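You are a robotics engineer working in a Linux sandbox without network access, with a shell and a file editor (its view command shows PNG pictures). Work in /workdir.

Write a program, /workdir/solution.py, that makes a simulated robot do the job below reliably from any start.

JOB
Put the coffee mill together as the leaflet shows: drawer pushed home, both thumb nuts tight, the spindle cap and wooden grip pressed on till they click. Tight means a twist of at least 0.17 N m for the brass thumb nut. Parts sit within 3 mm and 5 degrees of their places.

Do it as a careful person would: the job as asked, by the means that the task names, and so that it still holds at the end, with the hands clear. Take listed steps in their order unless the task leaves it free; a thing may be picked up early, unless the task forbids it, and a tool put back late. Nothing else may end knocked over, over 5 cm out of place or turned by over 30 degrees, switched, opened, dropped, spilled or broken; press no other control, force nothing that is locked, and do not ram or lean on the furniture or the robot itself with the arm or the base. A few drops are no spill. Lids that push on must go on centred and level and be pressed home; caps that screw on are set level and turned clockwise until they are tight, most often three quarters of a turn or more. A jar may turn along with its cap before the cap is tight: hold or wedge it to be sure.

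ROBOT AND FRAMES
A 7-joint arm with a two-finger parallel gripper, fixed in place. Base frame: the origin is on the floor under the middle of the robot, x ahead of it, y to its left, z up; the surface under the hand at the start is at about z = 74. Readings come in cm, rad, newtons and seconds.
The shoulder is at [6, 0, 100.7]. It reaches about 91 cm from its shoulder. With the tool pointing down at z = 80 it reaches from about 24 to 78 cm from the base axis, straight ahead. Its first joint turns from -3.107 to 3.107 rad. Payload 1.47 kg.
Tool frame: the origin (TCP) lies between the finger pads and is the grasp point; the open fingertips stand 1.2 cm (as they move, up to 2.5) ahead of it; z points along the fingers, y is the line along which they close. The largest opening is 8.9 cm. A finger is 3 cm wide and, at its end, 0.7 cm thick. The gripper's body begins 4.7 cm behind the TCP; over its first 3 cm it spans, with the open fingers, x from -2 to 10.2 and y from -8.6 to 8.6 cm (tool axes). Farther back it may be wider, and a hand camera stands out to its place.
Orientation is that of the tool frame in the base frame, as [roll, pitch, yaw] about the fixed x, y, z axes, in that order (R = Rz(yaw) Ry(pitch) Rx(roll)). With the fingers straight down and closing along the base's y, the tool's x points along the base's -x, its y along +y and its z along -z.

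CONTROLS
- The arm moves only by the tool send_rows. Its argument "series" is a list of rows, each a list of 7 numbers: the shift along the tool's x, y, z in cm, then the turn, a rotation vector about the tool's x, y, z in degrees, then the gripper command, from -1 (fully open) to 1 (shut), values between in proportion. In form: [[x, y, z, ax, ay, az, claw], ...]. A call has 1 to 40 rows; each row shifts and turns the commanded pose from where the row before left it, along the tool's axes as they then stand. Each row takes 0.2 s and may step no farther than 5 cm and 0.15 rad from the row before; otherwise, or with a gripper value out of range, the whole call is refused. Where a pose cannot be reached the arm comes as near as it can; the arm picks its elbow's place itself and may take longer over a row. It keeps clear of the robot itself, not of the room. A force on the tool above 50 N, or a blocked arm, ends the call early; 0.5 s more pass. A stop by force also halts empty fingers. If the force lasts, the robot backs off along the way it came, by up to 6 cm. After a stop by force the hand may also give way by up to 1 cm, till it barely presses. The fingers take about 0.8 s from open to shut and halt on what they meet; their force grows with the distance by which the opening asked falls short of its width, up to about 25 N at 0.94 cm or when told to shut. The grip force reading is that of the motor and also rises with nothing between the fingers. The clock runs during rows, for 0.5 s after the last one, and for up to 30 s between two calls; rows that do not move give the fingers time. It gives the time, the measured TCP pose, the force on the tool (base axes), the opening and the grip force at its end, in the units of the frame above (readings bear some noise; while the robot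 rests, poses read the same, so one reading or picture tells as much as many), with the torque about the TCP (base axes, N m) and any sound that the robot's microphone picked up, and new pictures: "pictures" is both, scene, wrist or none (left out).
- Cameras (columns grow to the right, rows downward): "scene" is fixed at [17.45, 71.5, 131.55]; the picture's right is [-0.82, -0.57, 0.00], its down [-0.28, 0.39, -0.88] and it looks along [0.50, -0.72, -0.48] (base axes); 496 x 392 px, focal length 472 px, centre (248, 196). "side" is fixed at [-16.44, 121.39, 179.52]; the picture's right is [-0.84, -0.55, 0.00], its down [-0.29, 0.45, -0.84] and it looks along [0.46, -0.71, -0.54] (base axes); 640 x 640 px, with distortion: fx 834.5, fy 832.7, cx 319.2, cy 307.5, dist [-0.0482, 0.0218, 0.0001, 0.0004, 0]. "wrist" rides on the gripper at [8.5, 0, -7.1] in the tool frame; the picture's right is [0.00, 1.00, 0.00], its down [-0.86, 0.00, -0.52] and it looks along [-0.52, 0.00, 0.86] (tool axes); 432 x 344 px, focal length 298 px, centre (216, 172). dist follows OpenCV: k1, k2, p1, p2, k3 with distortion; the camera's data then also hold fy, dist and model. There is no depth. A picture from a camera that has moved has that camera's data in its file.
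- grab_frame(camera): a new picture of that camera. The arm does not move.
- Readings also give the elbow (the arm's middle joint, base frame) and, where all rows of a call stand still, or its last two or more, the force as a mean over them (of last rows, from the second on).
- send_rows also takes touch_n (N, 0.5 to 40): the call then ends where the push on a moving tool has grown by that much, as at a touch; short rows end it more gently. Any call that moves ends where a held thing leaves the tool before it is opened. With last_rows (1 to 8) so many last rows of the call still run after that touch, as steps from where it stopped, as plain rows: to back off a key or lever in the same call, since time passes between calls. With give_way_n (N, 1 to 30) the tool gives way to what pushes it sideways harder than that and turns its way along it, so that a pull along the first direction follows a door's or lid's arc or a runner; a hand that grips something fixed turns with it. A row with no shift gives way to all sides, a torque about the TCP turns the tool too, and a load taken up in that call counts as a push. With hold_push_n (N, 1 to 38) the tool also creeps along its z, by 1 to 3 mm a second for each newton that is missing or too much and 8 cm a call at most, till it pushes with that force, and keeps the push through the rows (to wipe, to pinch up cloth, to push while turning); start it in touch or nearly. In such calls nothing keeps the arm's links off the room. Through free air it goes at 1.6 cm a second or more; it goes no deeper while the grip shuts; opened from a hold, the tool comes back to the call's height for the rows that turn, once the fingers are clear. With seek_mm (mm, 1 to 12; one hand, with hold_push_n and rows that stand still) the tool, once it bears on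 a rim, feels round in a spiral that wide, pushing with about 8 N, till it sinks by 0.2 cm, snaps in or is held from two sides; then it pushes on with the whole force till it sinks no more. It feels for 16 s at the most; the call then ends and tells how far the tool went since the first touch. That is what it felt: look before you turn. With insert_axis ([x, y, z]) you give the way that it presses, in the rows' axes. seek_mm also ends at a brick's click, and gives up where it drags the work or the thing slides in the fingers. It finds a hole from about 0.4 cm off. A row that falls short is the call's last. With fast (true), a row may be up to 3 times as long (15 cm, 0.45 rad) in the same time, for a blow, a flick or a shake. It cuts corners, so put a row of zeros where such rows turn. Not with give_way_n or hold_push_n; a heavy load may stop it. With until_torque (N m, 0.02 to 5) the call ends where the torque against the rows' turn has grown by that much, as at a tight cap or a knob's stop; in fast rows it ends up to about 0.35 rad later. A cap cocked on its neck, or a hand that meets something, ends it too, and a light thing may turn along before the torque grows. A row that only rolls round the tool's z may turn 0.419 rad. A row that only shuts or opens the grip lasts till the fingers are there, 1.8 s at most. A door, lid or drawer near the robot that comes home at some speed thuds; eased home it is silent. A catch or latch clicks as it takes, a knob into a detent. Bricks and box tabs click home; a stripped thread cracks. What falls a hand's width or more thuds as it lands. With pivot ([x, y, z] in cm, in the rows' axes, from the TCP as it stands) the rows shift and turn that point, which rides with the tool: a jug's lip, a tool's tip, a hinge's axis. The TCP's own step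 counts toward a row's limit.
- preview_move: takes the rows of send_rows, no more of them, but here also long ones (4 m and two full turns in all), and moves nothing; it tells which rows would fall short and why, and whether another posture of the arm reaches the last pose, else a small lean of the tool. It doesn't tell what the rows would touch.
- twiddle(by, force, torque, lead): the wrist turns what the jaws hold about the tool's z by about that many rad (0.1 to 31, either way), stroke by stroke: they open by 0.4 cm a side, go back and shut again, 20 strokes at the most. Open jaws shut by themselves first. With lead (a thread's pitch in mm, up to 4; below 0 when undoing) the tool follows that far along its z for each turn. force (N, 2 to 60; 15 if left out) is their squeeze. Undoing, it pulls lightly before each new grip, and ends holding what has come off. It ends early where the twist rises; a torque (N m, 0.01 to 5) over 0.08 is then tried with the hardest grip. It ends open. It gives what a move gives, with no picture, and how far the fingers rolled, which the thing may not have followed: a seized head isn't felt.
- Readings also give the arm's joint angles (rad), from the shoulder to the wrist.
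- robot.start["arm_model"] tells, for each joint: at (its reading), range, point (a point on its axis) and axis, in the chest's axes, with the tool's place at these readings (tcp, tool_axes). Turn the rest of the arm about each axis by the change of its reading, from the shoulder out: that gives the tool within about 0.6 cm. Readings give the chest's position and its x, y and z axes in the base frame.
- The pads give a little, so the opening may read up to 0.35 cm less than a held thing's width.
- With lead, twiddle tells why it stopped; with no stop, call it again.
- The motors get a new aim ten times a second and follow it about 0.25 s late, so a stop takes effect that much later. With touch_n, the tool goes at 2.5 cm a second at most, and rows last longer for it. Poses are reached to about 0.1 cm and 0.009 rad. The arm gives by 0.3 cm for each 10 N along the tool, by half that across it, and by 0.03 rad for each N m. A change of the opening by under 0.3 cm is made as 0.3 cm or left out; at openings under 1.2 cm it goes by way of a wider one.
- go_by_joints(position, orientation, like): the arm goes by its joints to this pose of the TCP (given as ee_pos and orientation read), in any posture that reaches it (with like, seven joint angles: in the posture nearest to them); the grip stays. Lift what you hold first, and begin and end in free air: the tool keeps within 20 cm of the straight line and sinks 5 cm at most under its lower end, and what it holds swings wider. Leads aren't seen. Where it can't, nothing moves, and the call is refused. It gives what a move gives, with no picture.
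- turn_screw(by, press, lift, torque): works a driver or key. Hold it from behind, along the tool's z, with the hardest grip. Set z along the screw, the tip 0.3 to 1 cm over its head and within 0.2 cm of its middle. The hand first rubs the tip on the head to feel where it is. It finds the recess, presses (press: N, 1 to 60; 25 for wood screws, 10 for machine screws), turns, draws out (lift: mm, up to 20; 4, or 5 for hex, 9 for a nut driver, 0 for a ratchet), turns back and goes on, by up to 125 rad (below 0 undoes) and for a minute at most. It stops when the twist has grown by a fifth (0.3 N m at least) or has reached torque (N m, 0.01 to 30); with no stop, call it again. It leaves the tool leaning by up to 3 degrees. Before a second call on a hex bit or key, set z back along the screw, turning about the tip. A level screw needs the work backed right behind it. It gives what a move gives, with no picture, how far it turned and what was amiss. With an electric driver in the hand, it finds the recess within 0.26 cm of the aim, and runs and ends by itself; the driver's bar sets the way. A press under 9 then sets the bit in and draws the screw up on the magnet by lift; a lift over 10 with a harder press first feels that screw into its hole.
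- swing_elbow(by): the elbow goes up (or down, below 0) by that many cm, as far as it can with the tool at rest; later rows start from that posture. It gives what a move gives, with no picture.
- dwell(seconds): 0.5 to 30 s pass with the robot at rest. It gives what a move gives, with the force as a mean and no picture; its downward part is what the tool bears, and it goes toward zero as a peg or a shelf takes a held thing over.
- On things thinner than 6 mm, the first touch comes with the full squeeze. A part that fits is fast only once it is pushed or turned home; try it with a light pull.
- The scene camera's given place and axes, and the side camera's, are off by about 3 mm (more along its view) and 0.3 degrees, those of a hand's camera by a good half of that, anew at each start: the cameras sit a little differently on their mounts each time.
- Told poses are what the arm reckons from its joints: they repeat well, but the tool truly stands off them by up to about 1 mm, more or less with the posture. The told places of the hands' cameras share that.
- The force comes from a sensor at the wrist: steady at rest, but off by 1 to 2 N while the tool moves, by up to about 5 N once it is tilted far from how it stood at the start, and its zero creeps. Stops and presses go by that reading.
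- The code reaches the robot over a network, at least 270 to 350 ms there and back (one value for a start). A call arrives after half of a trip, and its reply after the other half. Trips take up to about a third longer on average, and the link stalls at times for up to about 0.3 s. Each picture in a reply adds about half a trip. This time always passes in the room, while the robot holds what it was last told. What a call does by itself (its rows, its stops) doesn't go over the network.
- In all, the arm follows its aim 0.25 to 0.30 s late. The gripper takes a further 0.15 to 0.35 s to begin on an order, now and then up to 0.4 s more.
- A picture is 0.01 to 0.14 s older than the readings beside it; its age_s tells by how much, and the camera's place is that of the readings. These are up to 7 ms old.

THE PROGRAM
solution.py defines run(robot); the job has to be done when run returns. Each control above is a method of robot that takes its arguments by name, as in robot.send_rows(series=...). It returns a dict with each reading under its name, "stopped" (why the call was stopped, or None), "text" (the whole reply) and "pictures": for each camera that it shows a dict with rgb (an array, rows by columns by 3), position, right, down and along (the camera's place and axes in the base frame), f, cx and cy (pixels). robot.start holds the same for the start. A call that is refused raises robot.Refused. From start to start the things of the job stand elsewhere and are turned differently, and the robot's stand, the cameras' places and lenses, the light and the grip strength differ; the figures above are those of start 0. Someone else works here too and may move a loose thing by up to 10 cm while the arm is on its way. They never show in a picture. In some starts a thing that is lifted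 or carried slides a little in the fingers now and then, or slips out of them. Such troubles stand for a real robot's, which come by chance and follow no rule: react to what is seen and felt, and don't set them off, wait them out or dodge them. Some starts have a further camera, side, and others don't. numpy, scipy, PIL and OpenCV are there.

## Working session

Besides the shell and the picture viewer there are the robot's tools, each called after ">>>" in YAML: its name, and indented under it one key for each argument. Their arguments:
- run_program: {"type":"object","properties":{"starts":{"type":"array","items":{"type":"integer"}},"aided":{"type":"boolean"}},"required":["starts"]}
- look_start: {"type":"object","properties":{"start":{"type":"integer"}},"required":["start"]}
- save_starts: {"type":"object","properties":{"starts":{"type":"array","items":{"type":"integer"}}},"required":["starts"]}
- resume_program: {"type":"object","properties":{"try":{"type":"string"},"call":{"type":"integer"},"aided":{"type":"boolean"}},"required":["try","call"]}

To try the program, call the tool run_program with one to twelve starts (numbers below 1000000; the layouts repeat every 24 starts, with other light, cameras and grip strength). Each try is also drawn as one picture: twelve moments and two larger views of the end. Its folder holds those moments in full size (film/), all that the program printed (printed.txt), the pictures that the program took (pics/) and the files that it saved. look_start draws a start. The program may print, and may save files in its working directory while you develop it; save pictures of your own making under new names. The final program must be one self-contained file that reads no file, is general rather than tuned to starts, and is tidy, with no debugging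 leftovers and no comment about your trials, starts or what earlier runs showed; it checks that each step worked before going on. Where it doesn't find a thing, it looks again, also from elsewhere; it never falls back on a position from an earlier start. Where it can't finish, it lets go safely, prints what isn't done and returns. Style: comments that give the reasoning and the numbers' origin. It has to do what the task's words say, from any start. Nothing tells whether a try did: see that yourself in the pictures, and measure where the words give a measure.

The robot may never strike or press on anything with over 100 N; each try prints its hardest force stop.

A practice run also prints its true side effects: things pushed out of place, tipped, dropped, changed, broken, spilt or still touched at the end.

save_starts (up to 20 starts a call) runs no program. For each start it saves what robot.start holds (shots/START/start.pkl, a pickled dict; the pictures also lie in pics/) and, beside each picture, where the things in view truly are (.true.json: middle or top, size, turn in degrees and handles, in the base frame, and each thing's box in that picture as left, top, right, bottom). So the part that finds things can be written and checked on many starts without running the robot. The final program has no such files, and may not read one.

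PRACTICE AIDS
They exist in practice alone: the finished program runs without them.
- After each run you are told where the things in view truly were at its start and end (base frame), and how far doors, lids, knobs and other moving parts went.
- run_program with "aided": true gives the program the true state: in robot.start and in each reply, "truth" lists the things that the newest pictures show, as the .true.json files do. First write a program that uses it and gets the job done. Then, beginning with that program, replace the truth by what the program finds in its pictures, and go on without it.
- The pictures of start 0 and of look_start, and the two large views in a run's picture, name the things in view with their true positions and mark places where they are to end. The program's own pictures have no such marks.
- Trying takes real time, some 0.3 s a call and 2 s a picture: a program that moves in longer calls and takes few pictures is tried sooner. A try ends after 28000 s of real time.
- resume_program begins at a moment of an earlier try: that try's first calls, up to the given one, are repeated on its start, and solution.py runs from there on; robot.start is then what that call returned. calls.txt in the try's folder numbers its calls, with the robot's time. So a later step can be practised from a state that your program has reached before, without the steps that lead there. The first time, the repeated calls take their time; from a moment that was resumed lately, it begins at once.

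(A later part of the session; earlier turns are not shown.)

```bash
cd /workdir; cat src/i_handle.py
```

```text
# ---------------------------------------------------------------- handling things

TOUCH = 4.0                     # N; the force reading wanders by 1 to 2 N while the tool moves
LIFT = 3.0                      # frees a part from the boards' pegs and from the spindle's holder


class Handler(Scout):
    """Takes parts, sets them down, and shifts the mill."""

    def push(self, goal, step=0.1, force=TOUCH):
        """Move till something is met.  A stop may be mere noise, so a second push has to confirm it."""
        for attempt in range(5):
            start = self.arm.pose
            if self.move(goal, step=step, touch_n=force):
                return True
            if attempt and length(self.arm.pose[:3, 3] - start[:3, 3]) < 0.08:
                break
            step = min(step, 0.15)
        return length(self.arm.pose[:3, 3] - goal[:3, 3]) < 0.08

    def take(self, part, grasp, start, views, lift):
        """Close the fingers on a part, lift it, and look how it sits in them."""
        arm, part.pose = self.arm, start
        arm.grip(grasp.opening)
        self.travel(backed(start @ grasp.tool, HOVER))
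        view, others = self.look(), self.things(part)
        before, seen = score(part, views, others), len(view.outline(part, others)) > 30
        lean = 3 if part.shape.size > 2.5 else 0.3
        doubt = (0.3, 0.3, 0.2, lean, lean, 3 if part.spins else 0.001)
        fit(part, views + [view], others, doubt, start, reaches=(3, 2, 1.5))
        LOG("take", part.name, round(before, 2), round(score(part, [view], others), 2), seen, part.middle - carry(start, part.shape.middle))  #D
        SHOW("take_" + part.name, [view], [part], others)  #D
        if seen and score(part, [view], others) < 0.4 * before:
            raise Trouble(f"the {part.name} is no longer where it was seen")
        tool = part.pose @ grasp.tool
        arrived = self.push(backed(tool, 1.2), 0.5) and self.push(tool, 0.2)
        if not arrived and length(arm.pose[:3, 3] - tool[:3, 3]) > 0.25:
            self.move(backed(arm.aim, HOVER))
            self.barred.append(tool)
            self.review(part)
            raise Trouble(f"the fingers met something on their way to the {part.name}")
        arm.grip(0)
        LOG("grip", arm.opening, grasp.width, (inverse(tool) @ arm.pose)[:3, 3])  #D
        if abs(arm.opening - grasp.width) > 0.35:
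            width = arm.opening
            part.phantoms += [part.middle] * (width < 0.25)
            self.release(max(grasp.opening, width + 0.6))
            if width > grasp.width:
                self.barred.append(tool)
            raise Trouble(f"the fingers closed to {width:.1f} cm on the {part.name}, not to {grasp.width:.1f}")
        # The pads centre the part between them; along them it stays where it was.
        self.held, self.grasp, self.gauged, part.seat, part.misses = part, grasp, True, None, 0
        self.hold = shift(*(inverse(arm.pose) @ tool)[:3, 3] * [1, 0, 1]) @ inverse(grasp.tool)
        if not self.push(raised(arm.aim, lift), 0.5, 12):
            self.release()
            raise Trouble(f"the {part.name} is caught on something")
        view = self.look()      # so far its place is equally unsure in all directions
        self.gauge(view, np.cross(part.middle - view.camera[:3, 3], view.tool[:3, 1]))
        sunk = (carry(start, part.shape.skin) + lift)[:, 2].min() - carry(part.pose, part.shape.skin)[:, 2].min()
        if sunk > 0.7:          # it may still be on its peg
            self.push(raised(arm.aim, sunk * Z), 0.5, 12)

    def gauge(self, view, way=Z, threaded=False):
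        """Find how the held part sits between the pads.  It can only slide along them and swing round
        the line on which they close.  One picture can't tell a shift along its line of sight, so the `way`
        in which the part may be a little off is given.  A long slide is sought the way that it would fall."""
        part, tool, others = self.held, view.tool, self.things()
        pinch = carry(self.grasp.tool, (finger_reach(self.grasp.width) - 0.6) * Z)

        def axes(way):
            across = unit(np.cross(tool[:3, 1], way))
            return np.transpose([across, tool[:3, 1], np.cross(across, tool[:3, 1])])

        def refined(pose, way, slide, swing):
            guess = Thing(part.shape, pose)
            fit(guess, [view], others, (0.001, 0.1, slide, rock, swing, rock), axes(way), reaches, True, pinch)
            return *evidence(guess, [view], others, True), guess.pose

        # The pads hold a small part, and the crank's hub, truer than a picture can tell.
        start, reaches = tool @ self.hold, (3, 2, 1.5)
        rock, swing = (1, 1.5) if part.shape.size > 2.5 and part.shape is not CRANK else (0.001, 0.4)
        if part.shape is HOPPER:        # the pads roll on its curved wall
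            rock, reaches = 3, (7, 5, 3, 2, 1.5)
            start = max((refined(turn(tool[:3, 0], roll, carry(start, pinch)) @ start, way, 0.15, 2)
                         for roll in range(-9, 10, 3)), key=first)[2]
        shown, total, kept = refined(start, way, 0.15, swing)
        across, _, down = axes(Z).T
        offsets = lattice(3.5, 0.12, across, down)
        bias = 0.12 * np.sqrt(2 * np.abs(offsets @ across) + 0.15 * np.abs(offsets @ down))
        rough = []
        for swing in () if threaded else range(-100, 101, 4):
            swung = turn(tool[:3, 1], swing, carry(start, pinch)) @ start
            scores = view.sweep(part.shape, swung, offsets, True) - bias - 0.001 * abs(swing)
            rough.append((scores.max(), swing, shift(*offsets[scores.argmax()]) @ swung))
        # Some edge of the room always fits a part of which little shows, so then a slide has to be clearly better.
        found, margin = [(shown / total, kept)], np.interp(total, (500, 1000), (0.12, 0.06))
        for _, swing, guess in sorted(rough, key=first)[-4:]:
            shown, own, guess = refined(guess, Z, 0.3, 3)
            found.append((shown / max(own, 0.8 * total) - margin - 0.003 * min(abs(swing), 40), guess))
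        worth, pose = max(found, key=first)
        change = inverse(tool) @ pose @ inverse(self.hold)  #D
        LOG("gauge", part.name, round(total), [round(f[0], 2) for f in found], carry(pose, pinch) - carry(tool @ self.hold, pinch), np.degrees(rotation_vector(change)), self.arm.opening)  #D
        self.hold, part.pose, self.gauged = inverse(tool) @ pose, pose, worth > 0.2
        SHOW("gauge_" + part.name, [view], [part], others, True)  #D

    def release(self, opening=None):
        """Open the fingers and draw them straight back."""
        self.held = None
        self.arm.grip(opening or self.grasp.opening)
        self.move(backed(self.arm.aim, 1.5), step=0.5)
        self.move(backed(self.arm.aim, HOVER - 1.5))

    def rests(self, part, reserved):
        """Poses in which a part could be let go over a free spot of the table, each with a cost.  Upright is
        best.  A round part that has to lie is so turned that a hand leaning by 55 degrees gets at its top."""
        spots = np.c_[GRID[::4, ::4].reshape(-1, 2), np.full(GRID[::4, ::4, 0].size, TABLE + 0.5)]
        away = length((spots - self.arm.shoulder)[:, :2])
        spots = spots[(away > (34 if tilt_of(part.pose) < 30 else 44)) & (away < 58) & (spots[:, 0] > 37)]
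        room = clearance(dots(spots)[:, None], self.things(part) + reserved, False, part.shape.radius + 6)
        elsewhere = length((spots - part.middle)[:, :2]) > 4
        spot = spots[np.argmax(8 * room - length(spots - part.middle) + 30 * elsewhere)]
        yaws, drops = np.arange(0, 360, 20), (0, 0.4, 0.9)
        ways = [(turn(Z, yaw), drop, 6 * drop) for yaw in (yaws if part.spins else [0]) for drop in drops
                if part.shape is not SPINDLE]
        if part.spins:          # it falls flat when it is let go
            ways += [(turn(Z, yaw) @ turn(axis, lean), 0, 12 + abs(lean) / 3)
                     for yaw in yaws for axis in (X, Y) for lean in (-65, -35, 35, 65)]
        else:
            planner = self.planner(part)
            hands = np.array([shift(*spot + 2.7 * Z) @ hand_down(yaw + 180, 55) for yaw in yaws])
            paths = ways_in(hands)
            retake = planner.awkwardness(hands) + planner.crowding(paths, 4) + planner.stretching(paths)
            leans = (part.lies, 90) if part.lies < 70 else (part.lies,)
            ways += [(turn(Z, yaws[k]) @ turn(Y, lean), drop, min(retake[k], 30) + 6 + 6 * drop + 10 * part.moves)
                     for k in np.argsort(retake)[:6] for lean in leans for drop in drops]
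        poses, costs = [], []
        for attitude, drop, cost in ways:
            for pose in part.alike(attitude @ shift(*-part.shape.middle)):
                poses.append(shift(*spot[:2], TABLE + drop - carry(pose, part.shape.skin)[:, 2].min()) @ pose)
                costs.append(cost)
        return np.array(poses), np.array(costs, float)

    def put_down(self, reserved=()):
        """Set the held part down on a free spot."""
        part = self.held
        grasp = Grasp(inverse(self.hold), self.grasp.width, self.grasp.opening)
        poses, costs = self.rests(part, list(reserved))
        planner = self.planner()
        for drop in (0, 0.6, 1.5):      # the fingers may reach lower than the part
            tools = raised(poses, drop * Z) @ grasp.tool
            cost, number = planner.cheapest(grasp, tools, costs + planner.awkwardness(tools), LIFT * Z)
            if np.isfinite(cost):
                break
        else:
            raise Trouble(f"there is no place to put the {part.name} down")
        LOG("put_down", part.name, carry(poses[number], part.shape.middle), round(tilt_of(poses[number])), drop, round(cost, 1))  #D
        self.travel(raised(tools[number], (LIFT + (1 if self.gauged else 1.5 * part.shape.size)) * Z))
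        self.gauge(self.look())
        tool = raised(poses[number], drop * Z) @ inverse(self.hold)
        if angle_between(tool[:3, 2], self.arm.pose[:3, 2]) > 10:   # it has swung on the way; better let it topple
            tool = raised(self.arm.aim, (TABLE + drop - carry(part.pose, part.shape.skin)[:, 2].min()) * Z)
        if self.push(raised(tool, 0.7 * Z), 0.4):
            self.push(raised(tool, -0.5 * Z), 0.15)
        self.release()

    def set_aside(self, part, views, reserved=(), lift=LIFT * Z):
        plan = self.planner(part).carrying(part, lift, *self.rests(part, list(reserved)), LIFT * Z, 90)
        if plan is None:
            return self.rake(part)
        self.take(part, *plan[:2], views, lift)
        self.put_down(reserved)
        part.moves += 1

    def ways_for_rake(self, part):
        """Ways to draw a part by 4 cm, every 10 degrees round, each with a cost.  The part had
        better not run into anything, and should end within reach and with room above it."""
        skin, others = carry(part.pose, part.shape.skin), self.things(part)
        ways = np.array([4 * turn(Z, heading(part.middle - self.arm.shoulder) + angle)[:3, 0]
                         for angle in range(0, 360, 10)])
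        costs = 0.5 * np.maximum(0, length((part.middle + ways - self.arm.shoulder)[:, :2]) - 70)
        obstacles = [thing for thing in others if thing not in self.boards or skin[:, 2].min() < TABLE + 0.4]
        for share in (0.15, 0.4, 0.7, 1):
            swept = dots((skin + share * ways[:, None] + 0.2 * Z).reshape(-1, 3)).reshape(len(ways), -1, 4)
            costs -= 3 * clearance(swept, obstacles, False, 1.5)
        above = part.middle + ways[:, None] + np.arange(2.5, 9)[:, None] * Z
        costs -= 2 * clearance(dots(above.reshape(-1, 3)).reshape(len(ways), -1, 4), others, False, 3)
        return ways, costs + np.random.default_rng(part.moves).random(len(ways))    # a second try goes another way

    def plan_rake(self, part, opening, tools, ways, costs, pressing=False):
        """The best of some hand poses and ways, given a cost for each pair: its cost, the opening, pose and way."""
        planner, alone = self.planner(part), Planner(self.arm, [part])

        def keep(count, more):
            best = np.argsort(costs.min(1) + more)[:count]
            return tools[best], (costs + more[:, None])[best]

        tools, costs = keep(3000, planner.awkwardness(tools) + planner.crowding(tools[:, None], opening))
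        tools, costs = keep(600, planner.crowding(ways_in(tools), opening)
                            + alone.crowding(ways_in(tools)[:, int(pressing):], opening))
        tools, costs = keep(600 // np.isfinite(costs).sum(1).max(initial=1), planner.stretching(ways_in(tools)))
        tool, way = np.nonzero(np.isfinite(costs))
        if not len(tool):
            return np.inf, opening, None, None
        paths = np.array([[raised(tools[t], share * ways[w]) for share in (0, 0.5, 1)] for t, w in zip(tool, way)])
        costs = costs[tool, way] + planner.crowding(paths, opening) + planner.stretching(paths)
        costs += planner.crowding(ways_in(paths[:, -1]), opening) / 4
        return costs.min(), opening, tools[tool[costs.argmin()]], ways[way[costs.argmin()]]

    def rake(self, part):
        """No proper grasp gets at a part, so it is drawn to where there is more room: nipped anyhow, or
        swept with the back of the shut fingers or, if there is no room for that, with their tips on its top."""
        skin, outward = carry(part.pose, part.shape.skin), heading(part.middle - self.arm.shoulder)
        top = skin[skin[:, 2] > skin[:, 2].max() - 0.15].mean(0)
        attitudes = np.array([hand_down(outward + yaw, lean) for lean in range(0, 70, 10) for yaw in range(0, 360, 10)])
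        tips = np.concatenate([shift(*point) @ attitudes @ shift(x, 0, depth)
                               for point in (part.middle, [*top[:2], (top[2] + skin[:, 2].min()) / 2])
                               for x in np.linspace(-1, 1, 7) for depth in (0, 0.3, 0.6, 0.9, 1.2)])
        tips = tips[tips[:, 2, 3] - 1.5 * np.abs(tips[:, 2, 0]) > TABLE + 0.1]
        surface = carry(part.pose, part.shape.edges[0][:, 0])
        holds = nip_depths(tips, surface[np.random.default_rng(0).permutation(len(surface))[:400]])
        tips, risks = tips[holds > 0.25], 20 * np.maximum(0, 0.9 - holds[holds > 0.25, None])
        ways, costs = self.ways_for_rake(part)
        on_top = backed(shift(*top) @ attitudes[:108], finger_reach(0))
        plans = [self.plan_rake(part, 0, on_top, ways, np.tile(20 + costs, (len(on_top), 1)), True)]
        for opening in (3.8, 5.5, WIDEST) if len(tips) else ():
            plans.append(self.plan_rake(part, opening, backed(tips, finger_reach(3)), ways, risks + costs))
        for side in (1, -1) if len(tips) else ():
            along = side * tips[:, :3, 1]       # the fingers come down 0.4 cm short of the part
            short = 1.1 - ((skin - tips[:, None, :3, 3]) @ along[:, :, None]).min(1)
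            beside = backed(tips, finger_reach(0))
            beside[:, :3, 3] -= short * along
            plans.append(self.plan_rake(part, 0, beside, ways, np.where(along @ ways.T > 3.99, 6 + risks / 2 + costs, np.inf)))
        number = np.argmin([plan[0] for plan in plans])
        cost, opening, tool, way = plans[number]
        LOG("rake", part.name, [round(plan[0], 1) for plan in plans])  #D
        if np.isinf(cost):
            raise Trouble(f"the fingers can't get at the {part.name}")
        LOG("rake", opening, tool[:3, 3], round(angle_between(tool[:3, 2], -Z)), way, self.arm.solve(tool)[0])  #D
        part.moves += 1
        self.arm.grip(opening)
        self.travel(backed(tool, HOVER))
        if number:
            self.push(tool, 0.3)
            self.arm.grip(0)
            LOG("nipped", self.arm.opening, self.arm.force, self.arm.joints)  #D
            self.push(raised(self.arm.aim, way), 0.3, 8)
            LOG("drawn", self.arm.opening, self.arm.force, self.arm.joints)  #D
        elif not self.push(backed(tool, -0.5), 0.2):
            self.move(raised(self.arm.aim, way), step=0.2, hold_push_n=4)
        self.arm.grip(opening)
        self.move(backed(self.arm.aim, HOVER))
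        part.pose = raised(part.pose, way if number else way / 2)

    def ways_for_mill(self, home, stuck):
        """The best way to slide the mill home: aside from its neighbours, to a spot where it can
        turn, round, and into place.  Gives the way's poses and the parts that are in it."""
        start = np.r_[self.mill.pose[:2, 3], heading(self.mill.pose[:3, 0])]
        end = np.r_[home[:2, 3], start[2] + wrap(heading(home[:3, 0]) - start[2])]
        corners = np.array([[start, start + aside, [*via, start[2]], [*via, end[2]], end] for aside in lattice(3, 1.5)
                            for via in end[:2] + list(itertools.product((3, 0, -3, -6, -9, -12, -15), (0, -2, 2)))])
        ways = np.concatenate([np.linspace(corners[:, leg], corners[:, leg + 1], count, axis=1)
                               for leg, count in enumerate((3, 8, 13, 6))], 1)
        costs = 0.1 * length(np.diff(corners[..., :2], axis=1)).sum(1)
        cos, sin = np.cos(np.radians(ways[..., 2:])), np.sin(np.radians(ways[..., 2:]))
        blocked = {}
        for thing in self.things(self.mill):
            points = carry(thing.pose, thing.shape.skin)
            points = points[length(points[:, :2] - (start + end)[:2] / 2) < 36]
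            if not len(points):
                continue
            x, y = (points[::len(points) // 90 + 1, k] - ways[..., k, None] for k in (0, 1))
            gaps = np.maximum(np.abs(x * cos + y * sin) - 8.8, np.abs(y * cos - x * sin + 0.25) - 8.0).min(-1)
            if thing in self.parts:     # at the end it must leave the fingers room, and the drawer its lane
                lane = np.maximum(np.abs(x * cos + y * sin) - 8, np.abs(y * cos - x * sin + 16) - 9)[:, -1].min(-1)
                blocked[thing] = (gaps.min(1) < np.minimum(1.0, gaps[:, 0] - 0.15)) | (gaps[:, -1] < 1.8) | (lane < 0)
                costs += blocked[thing] * (40 if thing in stuck else 4)
            else:
                costs += 6 * np.maximum(0, np.minimum(0.8, gaps[:, 0]) - gaps.min(1))
        best = costs.argmin()
        LOG("mill way", corners[best].round(1).tolist(), round(costs[best], 1), [part.name for part in blocked if blocked[part][best]])  #D
        way = [start]
        for corner in corners[best, 1:]:    # it twists in the fingers, so it is looked at every 3 cm or 15 degrees
            count = int(np.ceil(np.abs((corner - way[-1]) / (3, 3, 15)).max() - 0.1))
            way += list(np.linspace(way[-1], corner, 1 + count)[1:])
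        return ([shift(x, y, TABLE) @ turn(Z, yaw) for x, y, yaw in way if abs(yaw - start[2]) < 125],
                [part for part in blocked if blocked[part][best]])

    def drag_mill(self, way):
        """Clamp the wall between the mill's well and its front or back, and slide the mill along.
        That takes up to 15 N.  False if it stuck."""
        arm, planner = self.arm, self.planner(self.mill)
        clamps = np.array([shift(0, side * 4.2, 10.35) @ hand_down(yaw) for side in (1, -1) for yaw in (0, 180)])
        tools = np.array(way) @ clamps[:, None]
        joints, reached = arm.solve(tools)
        wrist = np.unwrap(joints[:, 6].reshape(len(clamps), -1))
        costs = np.abs(wrist).max(1) + planner.crowding(tools, 5.8) + 10 * ~reached.reshape(len(clamps), -1).all(1)
        clamp = clamps[costs.argmin()]
        arm.grip(5.8)
        self.travel(backed(self.mill.pose @ clamp, HOVER))
        if not (self.refit_mill([self.look()]) and self.push(self.mill.pose @ clamp, 0.4)):
            self.move(backed(arm.aim, HOVER))
            raise Trouble("the fingers did not get into the mill's well")
        arm.grip(0)
        LOG("clamp", arm.opening)  #D
        for goal in way[1:] + way[-1:]:
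            grasp = inverse(self.mill.pose) @ arm.aim
            went = arm.glide(goal @ grasp, step=1.0, degrees=5, touch_n=26)
            self.place_mill(arm.pose @ inverse(grasp))
            self.mill.pose = shift(*self.mill.pose[:2, 3], TABLE) @ turn(Z, heading(self.mill.pose[:3, 0]))
            found = self.search_mill([self.look()], 1.8, 18)
            if not (found and went) or angle_between((self.mill.pose @ clamp)[:3, 0], arm.pose[:3, 0]) > 23:
                break           # twisted any farther, the wall would lever the fingers open
            LOG("drag", self.mill.pose[:2, 3] - goal[:2, 3], round(wrap(heading(self.mill.pose[:3, 0]) - heading(goal[:3, 0]))), "lag", np.degrees(rotation_vector(inverse(self.mill.pose @ clamp) @ arm.pose))[2].round(), arm.opening, arm.force)  #D
        arm.glide(self.mill.pose @ clamp, step=0.5, degrees=5, touch_n=10)      # take the twist out of the grip
        self.release(6.0)
        return went

    def bring_mill(self):
        """Slide the mill to where the arm reaches all round it: between the boards,
        50 cm from the shoulder, with the drawer's opening toward the robot."""
        between = np.mean([board.middle[1] for board in self.boards])
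        home = shift(self.arm.shoulder[0] + 50, between, TABLE) @ turn(Z, -90)
        stuck, near = [], 2.2
        for _ in range(14):
            try:
                way, blockers = self.ways_for_mill(home, stuck)
                off = inverse(home) @ self.mill.pose
                blockers = [part for part in blockers if part not in stuck]
                if blockers:
                    stuck.append(part := blockers[0])
                    lane = [Thing(DRAWER, home @ shift(0, -y)) for y in (16, 22)]
                    self.set_aside(part, self.find(part), [Thing(MILL, pose) for pose in (*way, home)] + lane)
                    stuck.pop()
                elif length(off[:3, 3]) > near or abs(heading(off[:3, 0])) > 8:
                    if not self.drag_mill(way):
                        near = 3.5      # the arm can work there too, with a little less choice
                    self.check_mill()
                    stuck = []
                else:
                    return
            except TROUBLES as trouble:
                self.recover(trouble)
        raise Trouble("the mill could not be brought within reach")

    def let_go(self):
        """Set the held part down: on a free spot if one will do, and else on whatever is below it."""
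        try:
            self.put_down()
        except TROUBLES:
            if not self.held:
                raise
            self.push(raised(self.arm.aim, (TABLE - self.arm.aim[2, 3]) * Z), 0.3)
            self.release()

    def recover(self, trouble):
        """Get back to empty fingers in free air, with the mill's place known."""
        print("Trying again:", trouble)
        LOG("TROUBLE", trouble)  #D
        for remedy in [self.let_go] * bool(self.held) + [self.check_mill]:
            try:
                remedy()
            except TROUBLES as again:
                print("Trying again:", again)
                LOG("TROUBLE", again)  #D
```

```bash
cd /workdir; cat src/h_scout.py src/a_base.py
```

```text
# ---------------------------------------------------------------- knowing where things are

class Scout:
    """Moves the hand among the things on the table, and keeps track of where they are."""

    def __init__(self, robot):
        self.robot, self.arm = robot, Arm(robot)
        self.lens = Lens(robot.start["pictures"]["wrist"], self.arm.pose)
        self.parts, self.boards, self.others, self.mill = new_parts(), [], [], Thing(MILL)
        self.held = self.grasp = self.hold = None   # the part in the fingers, their grasp, its pose in the tool's frame
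        self.gauged = True                          # whether the last picture bore that pose out
        self.first_survey = []
        self.barred = []                            # hand poses in which a grasp has failed

    def things(self, *but):
        return [thing for thing in (*self.boards, self.mill, *self.others, *self.parts)
                if thing.pose is not None and thing is not self.held and thing not in but]

    def planner(self, *but):
        return Planner(self.arm, self.things(*but), self.barred)

    def look(self):
        return View(self.robot.grab_frame(camera="wrist")["pictures"]["wrist"], self.lens, self.arm.opening)

    def feel(self):
        """Note where the held part now is, and make sure that it is still between the pads."""
        if self.held is None:
            return
        part = self.held
        part.pose = self.arm.pose @ self.hold
        if "left the tool" in self.arm.stopped:
            self.arm.grip(0)    # the fingers close in on it again if it only slid
        if self.arm.opening < 0.25:
            self.held = None
            part.lose()
            raise Trouble(f"the {part.name} slipped out of the fingers")

    def move(self, *goals, **options):
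        """Glide, and go on after a stop that only came from a hitch in the grip.  True if nothing was met."""
        for _ in range(4):
            arrived = self.arm.glide(*goals, **options)
            hitch = "left the tool" in self.arm.stopped
            self.feel()
            if not hitch or len(goals) > 1:
                break
        return arrived

    def travel(self, goal):
        """Go to a pose by a way that is clear of all known things."""
        for _ in range(4):
            balls = hand_balls(round(self.arm.opening, 1))
            if self.held:
                balls = np.r_[balls, dots(carry(self.hold, self.held.shape.skin))]
            route = self.planner().route(goal, balls)
            LOG("route", goal[:3, 3], route and len(route))  #D
            if route is None:
                raise Trouble("there is no clear way for the hand")
            if all(self.arm.jump(joints) for joints in route):
                return self.feel()
            why = self.arm.stopped
            self.feel()
            if "left the tool" not in why:
                break
        raise Trouble(f"the arm was stopped on its way: {why}")

    def aimed(self, attitudes, eyes):
        """Tool poses with these attitudes that bring the camera to these points."""
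        tools = np.array(attitudes)
        tools[..., :3, 3] = eyes - tools[..., :3, :3] @ self.lens.mount[:3, 3]
        return tools

    def survey(self):
        """Pictures of the whole table from three arcs round the shoulder.  The camera stays 34 cm
        above it, where a picture spans 50 cm, and the fingertips 20 cm, above all that stands there."""
        start = raised(self.arm.pose, max(0, 110 - self.arm.pose[2, 3]) * Z)
        if self.mill.pose is None:      # the elbow may start out low and to one side
            with suppress(Trouble):
                self.arm.jump(self.arm.solve(start)[0][0], swing=np.inf)
        views, sense = [], -1 if self.arm.pose[1, 3] > 0 else 1
        for radius, pitch, span, count in ((44, 22, 54, 5), (60, 28, 54, 8), (76, 45, 49, 8)):
            for bearing in sense * np.linspace(-span, span, count):
                eye = self.arm.shoulder * [1, 1, 0] + radius * turn(Z, bearing)[:3, 0] + 108 * Z
                self.travel(self.aimed(hand_down(bearing, pitch), eye))
                if self.arm.opening < WIDEST - 0.2:
                    self.arm.grip(WIDEST)
                views.append(self.look())
            sense = -sense
        return views

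    def look_at(self, thing, count=2, distance=None, views=()):
        """Add to some pictures of a thing till there are so many, from directions well apart.
        At the usual distance the thing fills the picture's middle, just beyond the fingertips."""
        views, distance = list(views), distance or 15 + 0.7 * thing.shape.size
        points = carry(thing.pose, thing.shape.core[:16])
        attitudes = np.array([hand_down(yaw, pitch) for yaw in range(0, 360, 20) for pitch in (-12, 0, 15, 30, 45)] * 4)
        sights, farther = (attitudes @ self.lens.mount)[:, :3, 2], np.repeat([0, 3, 7, 13], len(attitudes) // 4)
        eyes = thing.middle - (distance + farther[:, None]) * sights
        tools, planner = self.aimed(attitudes, eyes), self.planner()
        costs = 0.15 * planner.awkwardness(tools) + farther / 3
        free = np.isfinite(costs) & (clearance(posed(tools, hand_balls(WIDEST)), planner.things, limit=2.1) > 2)
        eyes, sights, tools, costs = eyes[free], sights[free], tools[free], costs[free]
        if not len(tools):
            raise Trouble("the camera can't get near enough")
        joints = self.arm.solve(tools)[0]
        costs += planner.stretching(tools[:, None])
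        checked = np.zeros(len(tools), bool)
        while len(views) < count:
            effort = 0.6 * np.abs(joints - self.arm.joints).max(1)
            for view in views:
                effort += 8 * np.maximum(0, 1 - angle_between(sights, thing.middle - view.camera[:3, 3]) / 50)
            while not checked[best := np.argmin(costs + effort)]:
                checked[best] = True
                costs[best] += 6 * hidden(points, eyes[best], self.things(thing)).mean()
            if not np.isfinite(costs[best]):
                raise Trouble("the camera can't get near enough")
            self.travel(tools[best])
            if self.arm.opening < WIDEST - 0.2:
                self.arm.grip(WIDEST)
            views.append(self.look())
        return views

    def take_stock(self):
        """Find all that is on the table, and learn the camera's errors on the way."""
        self.parts, self.boards, self.others, self.mill = new_parts(), [], [], Thing(MILL)
        views = self.first_survey = self.survey()
        learn_table_tint(self.lens, views)
        self.boards, self.mill = find_boards(views), find_mill(views)
        calibrate(self.lens, views, [*self.boards, self.mill], [self.mill])
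        self.others = [find_leaflet(views, self.boards[1])]
        self.others += find_clutter(views, [self.mill, *self.others])
        find_parts(self.parts, views, self.things(), [board.middle for board in self.boards])
        close = self.look_at(self.mill, 5, 23)
        face_front(self.mill, close)
        calibrate(self.lens, views + close, [*self.boards, self.mill], self.things(*self.boards))
        face_front(self.mill, close)
        for part in self.parts:         # wood on the bare table, say, is hard to tell from afar
            if part.pose is None:
                self.inspect(part, self.search_table(part, views))
        LOG("lens", self.lens.error[:3, 3], np.degrees(rotation_vector(self.lens.error)), "missing", [p.name for p in self.parts if p.pose is None])  #D
        SHOW("mill", close, [self.mill], self.things())  #D

    def place_mill(self, pose):
        """What is on the mill goes along with it."""
        for part in self.parts:
            if part.seat is not None:
                part.pose = pose @ inverse(self.mill.pose) @ part.pose
        self.mill.pose = pose

    def refit_mill(self, views, doubt=0.3, reaches=(4, 2.5, 2, 1.5), guess=None):
        mill = Thing(MILL, self.mill.pose if guess is None else guess)
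        worth = fit(mill, views, self.things(self.mill) + [self.held] * bool(self.held),
                    (doubt, doubt, 0.001, 0.001, 0.001, 10 * doubt), reaches=reaches)
        LOG("mill", round(worth, 2), "moved", mill.pose[:2, 3] - self.mill.pose[:2, 3], round(heading(mill.pose[:3, 0]) - heading(self.mill.pose[:3, 0]), 1))  #D
        if worth > FAIR:
            self.place_mill(mill.pose)
        return worth > FAIR

    def search_mill(self, views, reach, swing):
        """Look for the mill within some distance and angle of where it was."""
        offsets = lattice(reach, 0.3)
        _, guess = max((best_shift(MILL, self.mill.pose @ turn(Z, yaw), views, offsets)
                        for yaw in range(-swing, swing + 1, 2)), key=first)
        return self.refit_mill(views, 1.0, (8, 5, 3, 2), guess)

    def check_mill(self):
        """Make sure of where the mill stands; it may have been pushed, or moved by someone."""
        if not self.refit_mill(self.look_at(self.mill, 2, 26), 1.0, (8, 5, 3, 2)):
            self.search_mill(self.look_at(self.mill, 3, 36), 12, 44)
            if not self.refit_mill(self.look_at(self.mill, 2, 26), 1.0, (8, 5, 3, 2)):
                raise Trouble("the mill is not where it was")

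    def confirm(self, part, views):
        """Fit a loose part afresh in close pictures, and give the score.
        From afar, a small one that lies may pass for upright."""
        others, guess = self.things(part), Thing(part.shape, part.pose)
        fit(guess, views, others, (1, 1, 0.5, 15, 15, 15), reaches=(8, 5, 3, 2, 1.5))
        found = [(belief(part, guess.pose, views, others), guess.pose)]
        if found[0][0] < (0.8 if part.shape.size < 2.5 else SURE):
            place = np.array([*part.middle[:2], carry(part.pose, part.shape.skin)[:, 2].min() + 0.9])
            found += [locate(part, views, others, [place], upright, 4) for upright in (True, False)]
        worth, part.pose = max(found, key=first)
        if part.shape in (NUT, BUSH):
            part.pose = way_up(part, views, others)
            worth = max(worth, belief(part, part.pose, views, others))
        part.settle()
        # Far out, all pictures are from one side and tell the distance badly; but no part lies under the table's top.
        sight = views[0].camera[:3, 3] - part.middle
        sunk = TABLE - 0.1 - carry(part.pose, part.shape.skin)[:, 2].min()
        part.pose = raised(part.pose, max(0, sunk) * sight / sight[2])
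        LOG("confirm", part.name, [round(f[0], 2) for f in found], part.middle, round(tilt_of(part.pose)))  #D
        SHOW("confirm_" + part.name, views, [part], others)  #D
        return worth - 0.15 * sum(length(part.middle - phantom) < 1.5 for phantom in part.phantoms)

    def suspects(self, part, views, places):
        """The few poses at these places that the pictures speak for at all, the likeliest first."""
        others, found = self.things(part), []
        LOG("search", part.name, part.last)  #D
        for place in places:
            if clear := [view for view in views if not hidden(place[None] + 0.3 * Z, view.camera[:3, 3], others)[0]]:
                found.append(max((locate(part, clear, others, [place], upright, 3) for upright in (True, False)),
                                 key=first))
        LOG("suspects", part.name, [(round(w, 2), carry(p, part.shape.middle).round()) for w, p in sorted(found, key=first)[::-1][:4] if w])  #D
        return [pose for worth, pose in sorted(found, key=first)[::-1][:3] if worth > 0.3]

    def search_near(self, part):
        views = self.look_at(Thing(CAP, shift(*part.last[:2], TABLE + 1)), 4, 32)
        return self.suspects(part, views, seeds(part, views, self.things(), TABLE + 1.5, [part.last], 8))

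    def search_on_mill(self, part):
        """A part may lie on the mill at any height, also under the hopper's
        overhang, so it is sought from all round wherever a small ball would rest."""
        spots = self.mill.pose[:3, 3] + lattice(9, 1.2 + 0.8 * part.shape.size)
        columns = spots[:, None] + np.arange(21, 0, -0.4)[:, None] * Z
        free = clearance(dots(columns.reshape(-1, 3))[:, None], self.things(), limit=0.6).reshape(len(spots), -1) > 0.5
        spots = columns[:, :-1][free[:, :-1] & ~free[:, 1:]] + 0.2 * Z
        return self.suspects(part, self.look_at(Thing(CAP, self.mill.pose @ shift(z=11)), 6, 22), spots)

    def search_table(self, part, views=None):
        """A wooden part gets lost in the table's grain, but that is the same as in the first survey."""
        homes, places = [thing.middle for thing in (*self.boards, self.mill)], []
        if views is None:
            views = self.survey()
            places = seeds(part, views, self.things(), TABLE + 1.5, homes, 20, self.first_survey)
        places += [place for place in seeds(part, views, self.things(), TABLE + 1.5, homes, 16)
                   if all(length(place - other) > 1.5 for other in places)]
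        return self.suspects(part, views, places)

    def inspect(self, part, poses):
        """Look closely at poses till one is clearly the part's, and else take the best.
        Gives the pictures that show it there, or None."""
        best = FAIR - 0.03 * min(part.misses, 3), None, None
        for pose in poses:
            try:
                part.pose = pose
                worth = self.confirm(part, views := self.look_at(part))
                best = max(best, (worth, part.pose, views), key=first)
            except TROUBLES as trouble:
                print(f"No close look for the {part.name}:", trouble)
            part.pose = None
            if best[0] > CLEAR:
                break
        part.pose = best[1]
        return best[2]

    def find(self, part):
        """Get close pictures of a loose part.  If it isn't where it was, look ever farther round for it."""
        if part.pose is not None:
            part.last = part.middle
            if views := self.inspect(part, [part.pose]):
                return views
        searches = [self.search_table, self.search_on_mill]
        if part.last is not None:
            searches = [self.search_near] + searches
            if length((part.last - self.mill.middle)[:2]) < 14:
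                searches = searches[-1:] + searches[:-1]

        def leads():
            for search in searches:
                try:
                    yield from search(part)
                except TROUBLES as trouble:
                    print(f"A search for the {part.name} was given up:", trouble)

        if views := self.inspect(part, leads()):
            return views
        part.misses += 1        # the next search is less strict
        raise Trouble(f"the {part.name} is nowhere to be seen")

    def review(self, thing):
        """Something unforeseen is near a thing.  Someone may have put a part there from up to
        10 cm away, so make sure of each loose one that a look from afar doesn't show in its place."""
        views = self.look_at(Thing(CAP, shift(*thing.middle)), 3, 34)
        for part in self.parts:
            loose = part is not thing and part.pose is not None and part.seat is None
            if loose and length(part.middle - thing.middle) < 15 + part.shape.size + thing.shape.size:
                guess = Thing(part.shape, part.pose)
                if fit(guess, views, self.things(part), (0.2, 0.2, 0.2, 1, 1, 1), reaches=(3, 2, 1.5)) < FAIR:
                    LOG("review", part.name)  #D
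                    self.find(part)
"""Put the coffee mill together as its leaflet shows.

Every thing of the job has a small solid model.  The wrist camera's sharp edges
are fitted to these models, which tells where a part lies, how it sits in the
fingers and whether it has gone home; the same models keep the hand clear of
the other things.  Lengths are in cm, angles in degrees, joint angles in rad,
and a pose is a 4 x 4 matrix in the robot's base frame.
"""
import itertools
from collections import namedtuple
from contextlib import suppress
from functools import cached_property, lru_cache, reduce

import cv2
import numpy as np
from scipy import ndimage
from scipy.spatial import cKDTree
from scipy.spatial.transform import Rotation

cv2.setNumThreads(1)

TABLE = 74.0                    # the table's top, from the task
X, Y, Z = np.eye(3)


# ---------------------------------------------------------------- poses

def shift(x=0.0, y=0.0, z=0.0):
    pose = np.eye(4)
    pose[:3, 3] = x, y, z
    return pose


def turn(axis, degrees, about=(0, 0, 0)):
    """A turn round an axis that runs through the point `about`."""
    pose = np.eye(4)
    pose[:3, :3] = cv2.Rodrigues(unit(axis) * np.radians(degrees))[0]
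    pose[:3, 3] = about - pose[:3, :3] @ about
    return pose


def nudge(step, about=(0, 0, 0)):
    """Six numbers as a pose: a shift, and a rotation vector (rad) at `about`."""
    pose = np.eye(4)
    pose[:3, :3] = cv2.Rodrigues(np.array(step[3:6], float))[0]
    pose[:3, 3] = step[:3] + about - pose[:3, :3] @ about
    return pose


def inverse(pose):
    return np.linalg.inv(pose)


def carry(pose, points):
    """Points in a pose's frame, given in the frame that the pose stands in."""
    return np.asarray(points, float) @ pose[:3, :3].T + pose[:3, 3]


def length(vectors):
    return np.linalg.norm(vectors, axis=-1)


def unit(vectors):
    vectors = np.asarray(vectors, float)
    return vectors / np.maximum(length(vectors), 1e-12)[..., None]


def rotation_vector(matrices):
    return Rotation.from_matrix(matrices[..., :3, :3]).as_rotvec()


def angle_between(a, b):
    return np.degrees(np.arccos(np.clip(np.sum(unit(a) * unit(b), -1), -1, 1)))


def heading(vector):
    return float(np.degrees(np.arctan2(vector[1], vector[0])))


def wrap(degrees, period=360.0):
    return (degrees + period / 2) % period - period / 2


def hand_down(yaw=0.0, pitch=0.0):
    """Fingers down, the camera on the side that `yaw` points to; a pitch
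    swings the fingertips toward that side."""
    return turn(Z, yaw) @ turn(Y, -pitch) @ np.diag([1.0, -1, -1, 1])


class Trouble(Exception):
    """A step did not go as planned; the message says what was seen or felt."""


# A fit to a picture that shows nothing of use fails inside numpy; that calls for another try as well.
TROUBLES = Trouble, ValueError, IndexError
```

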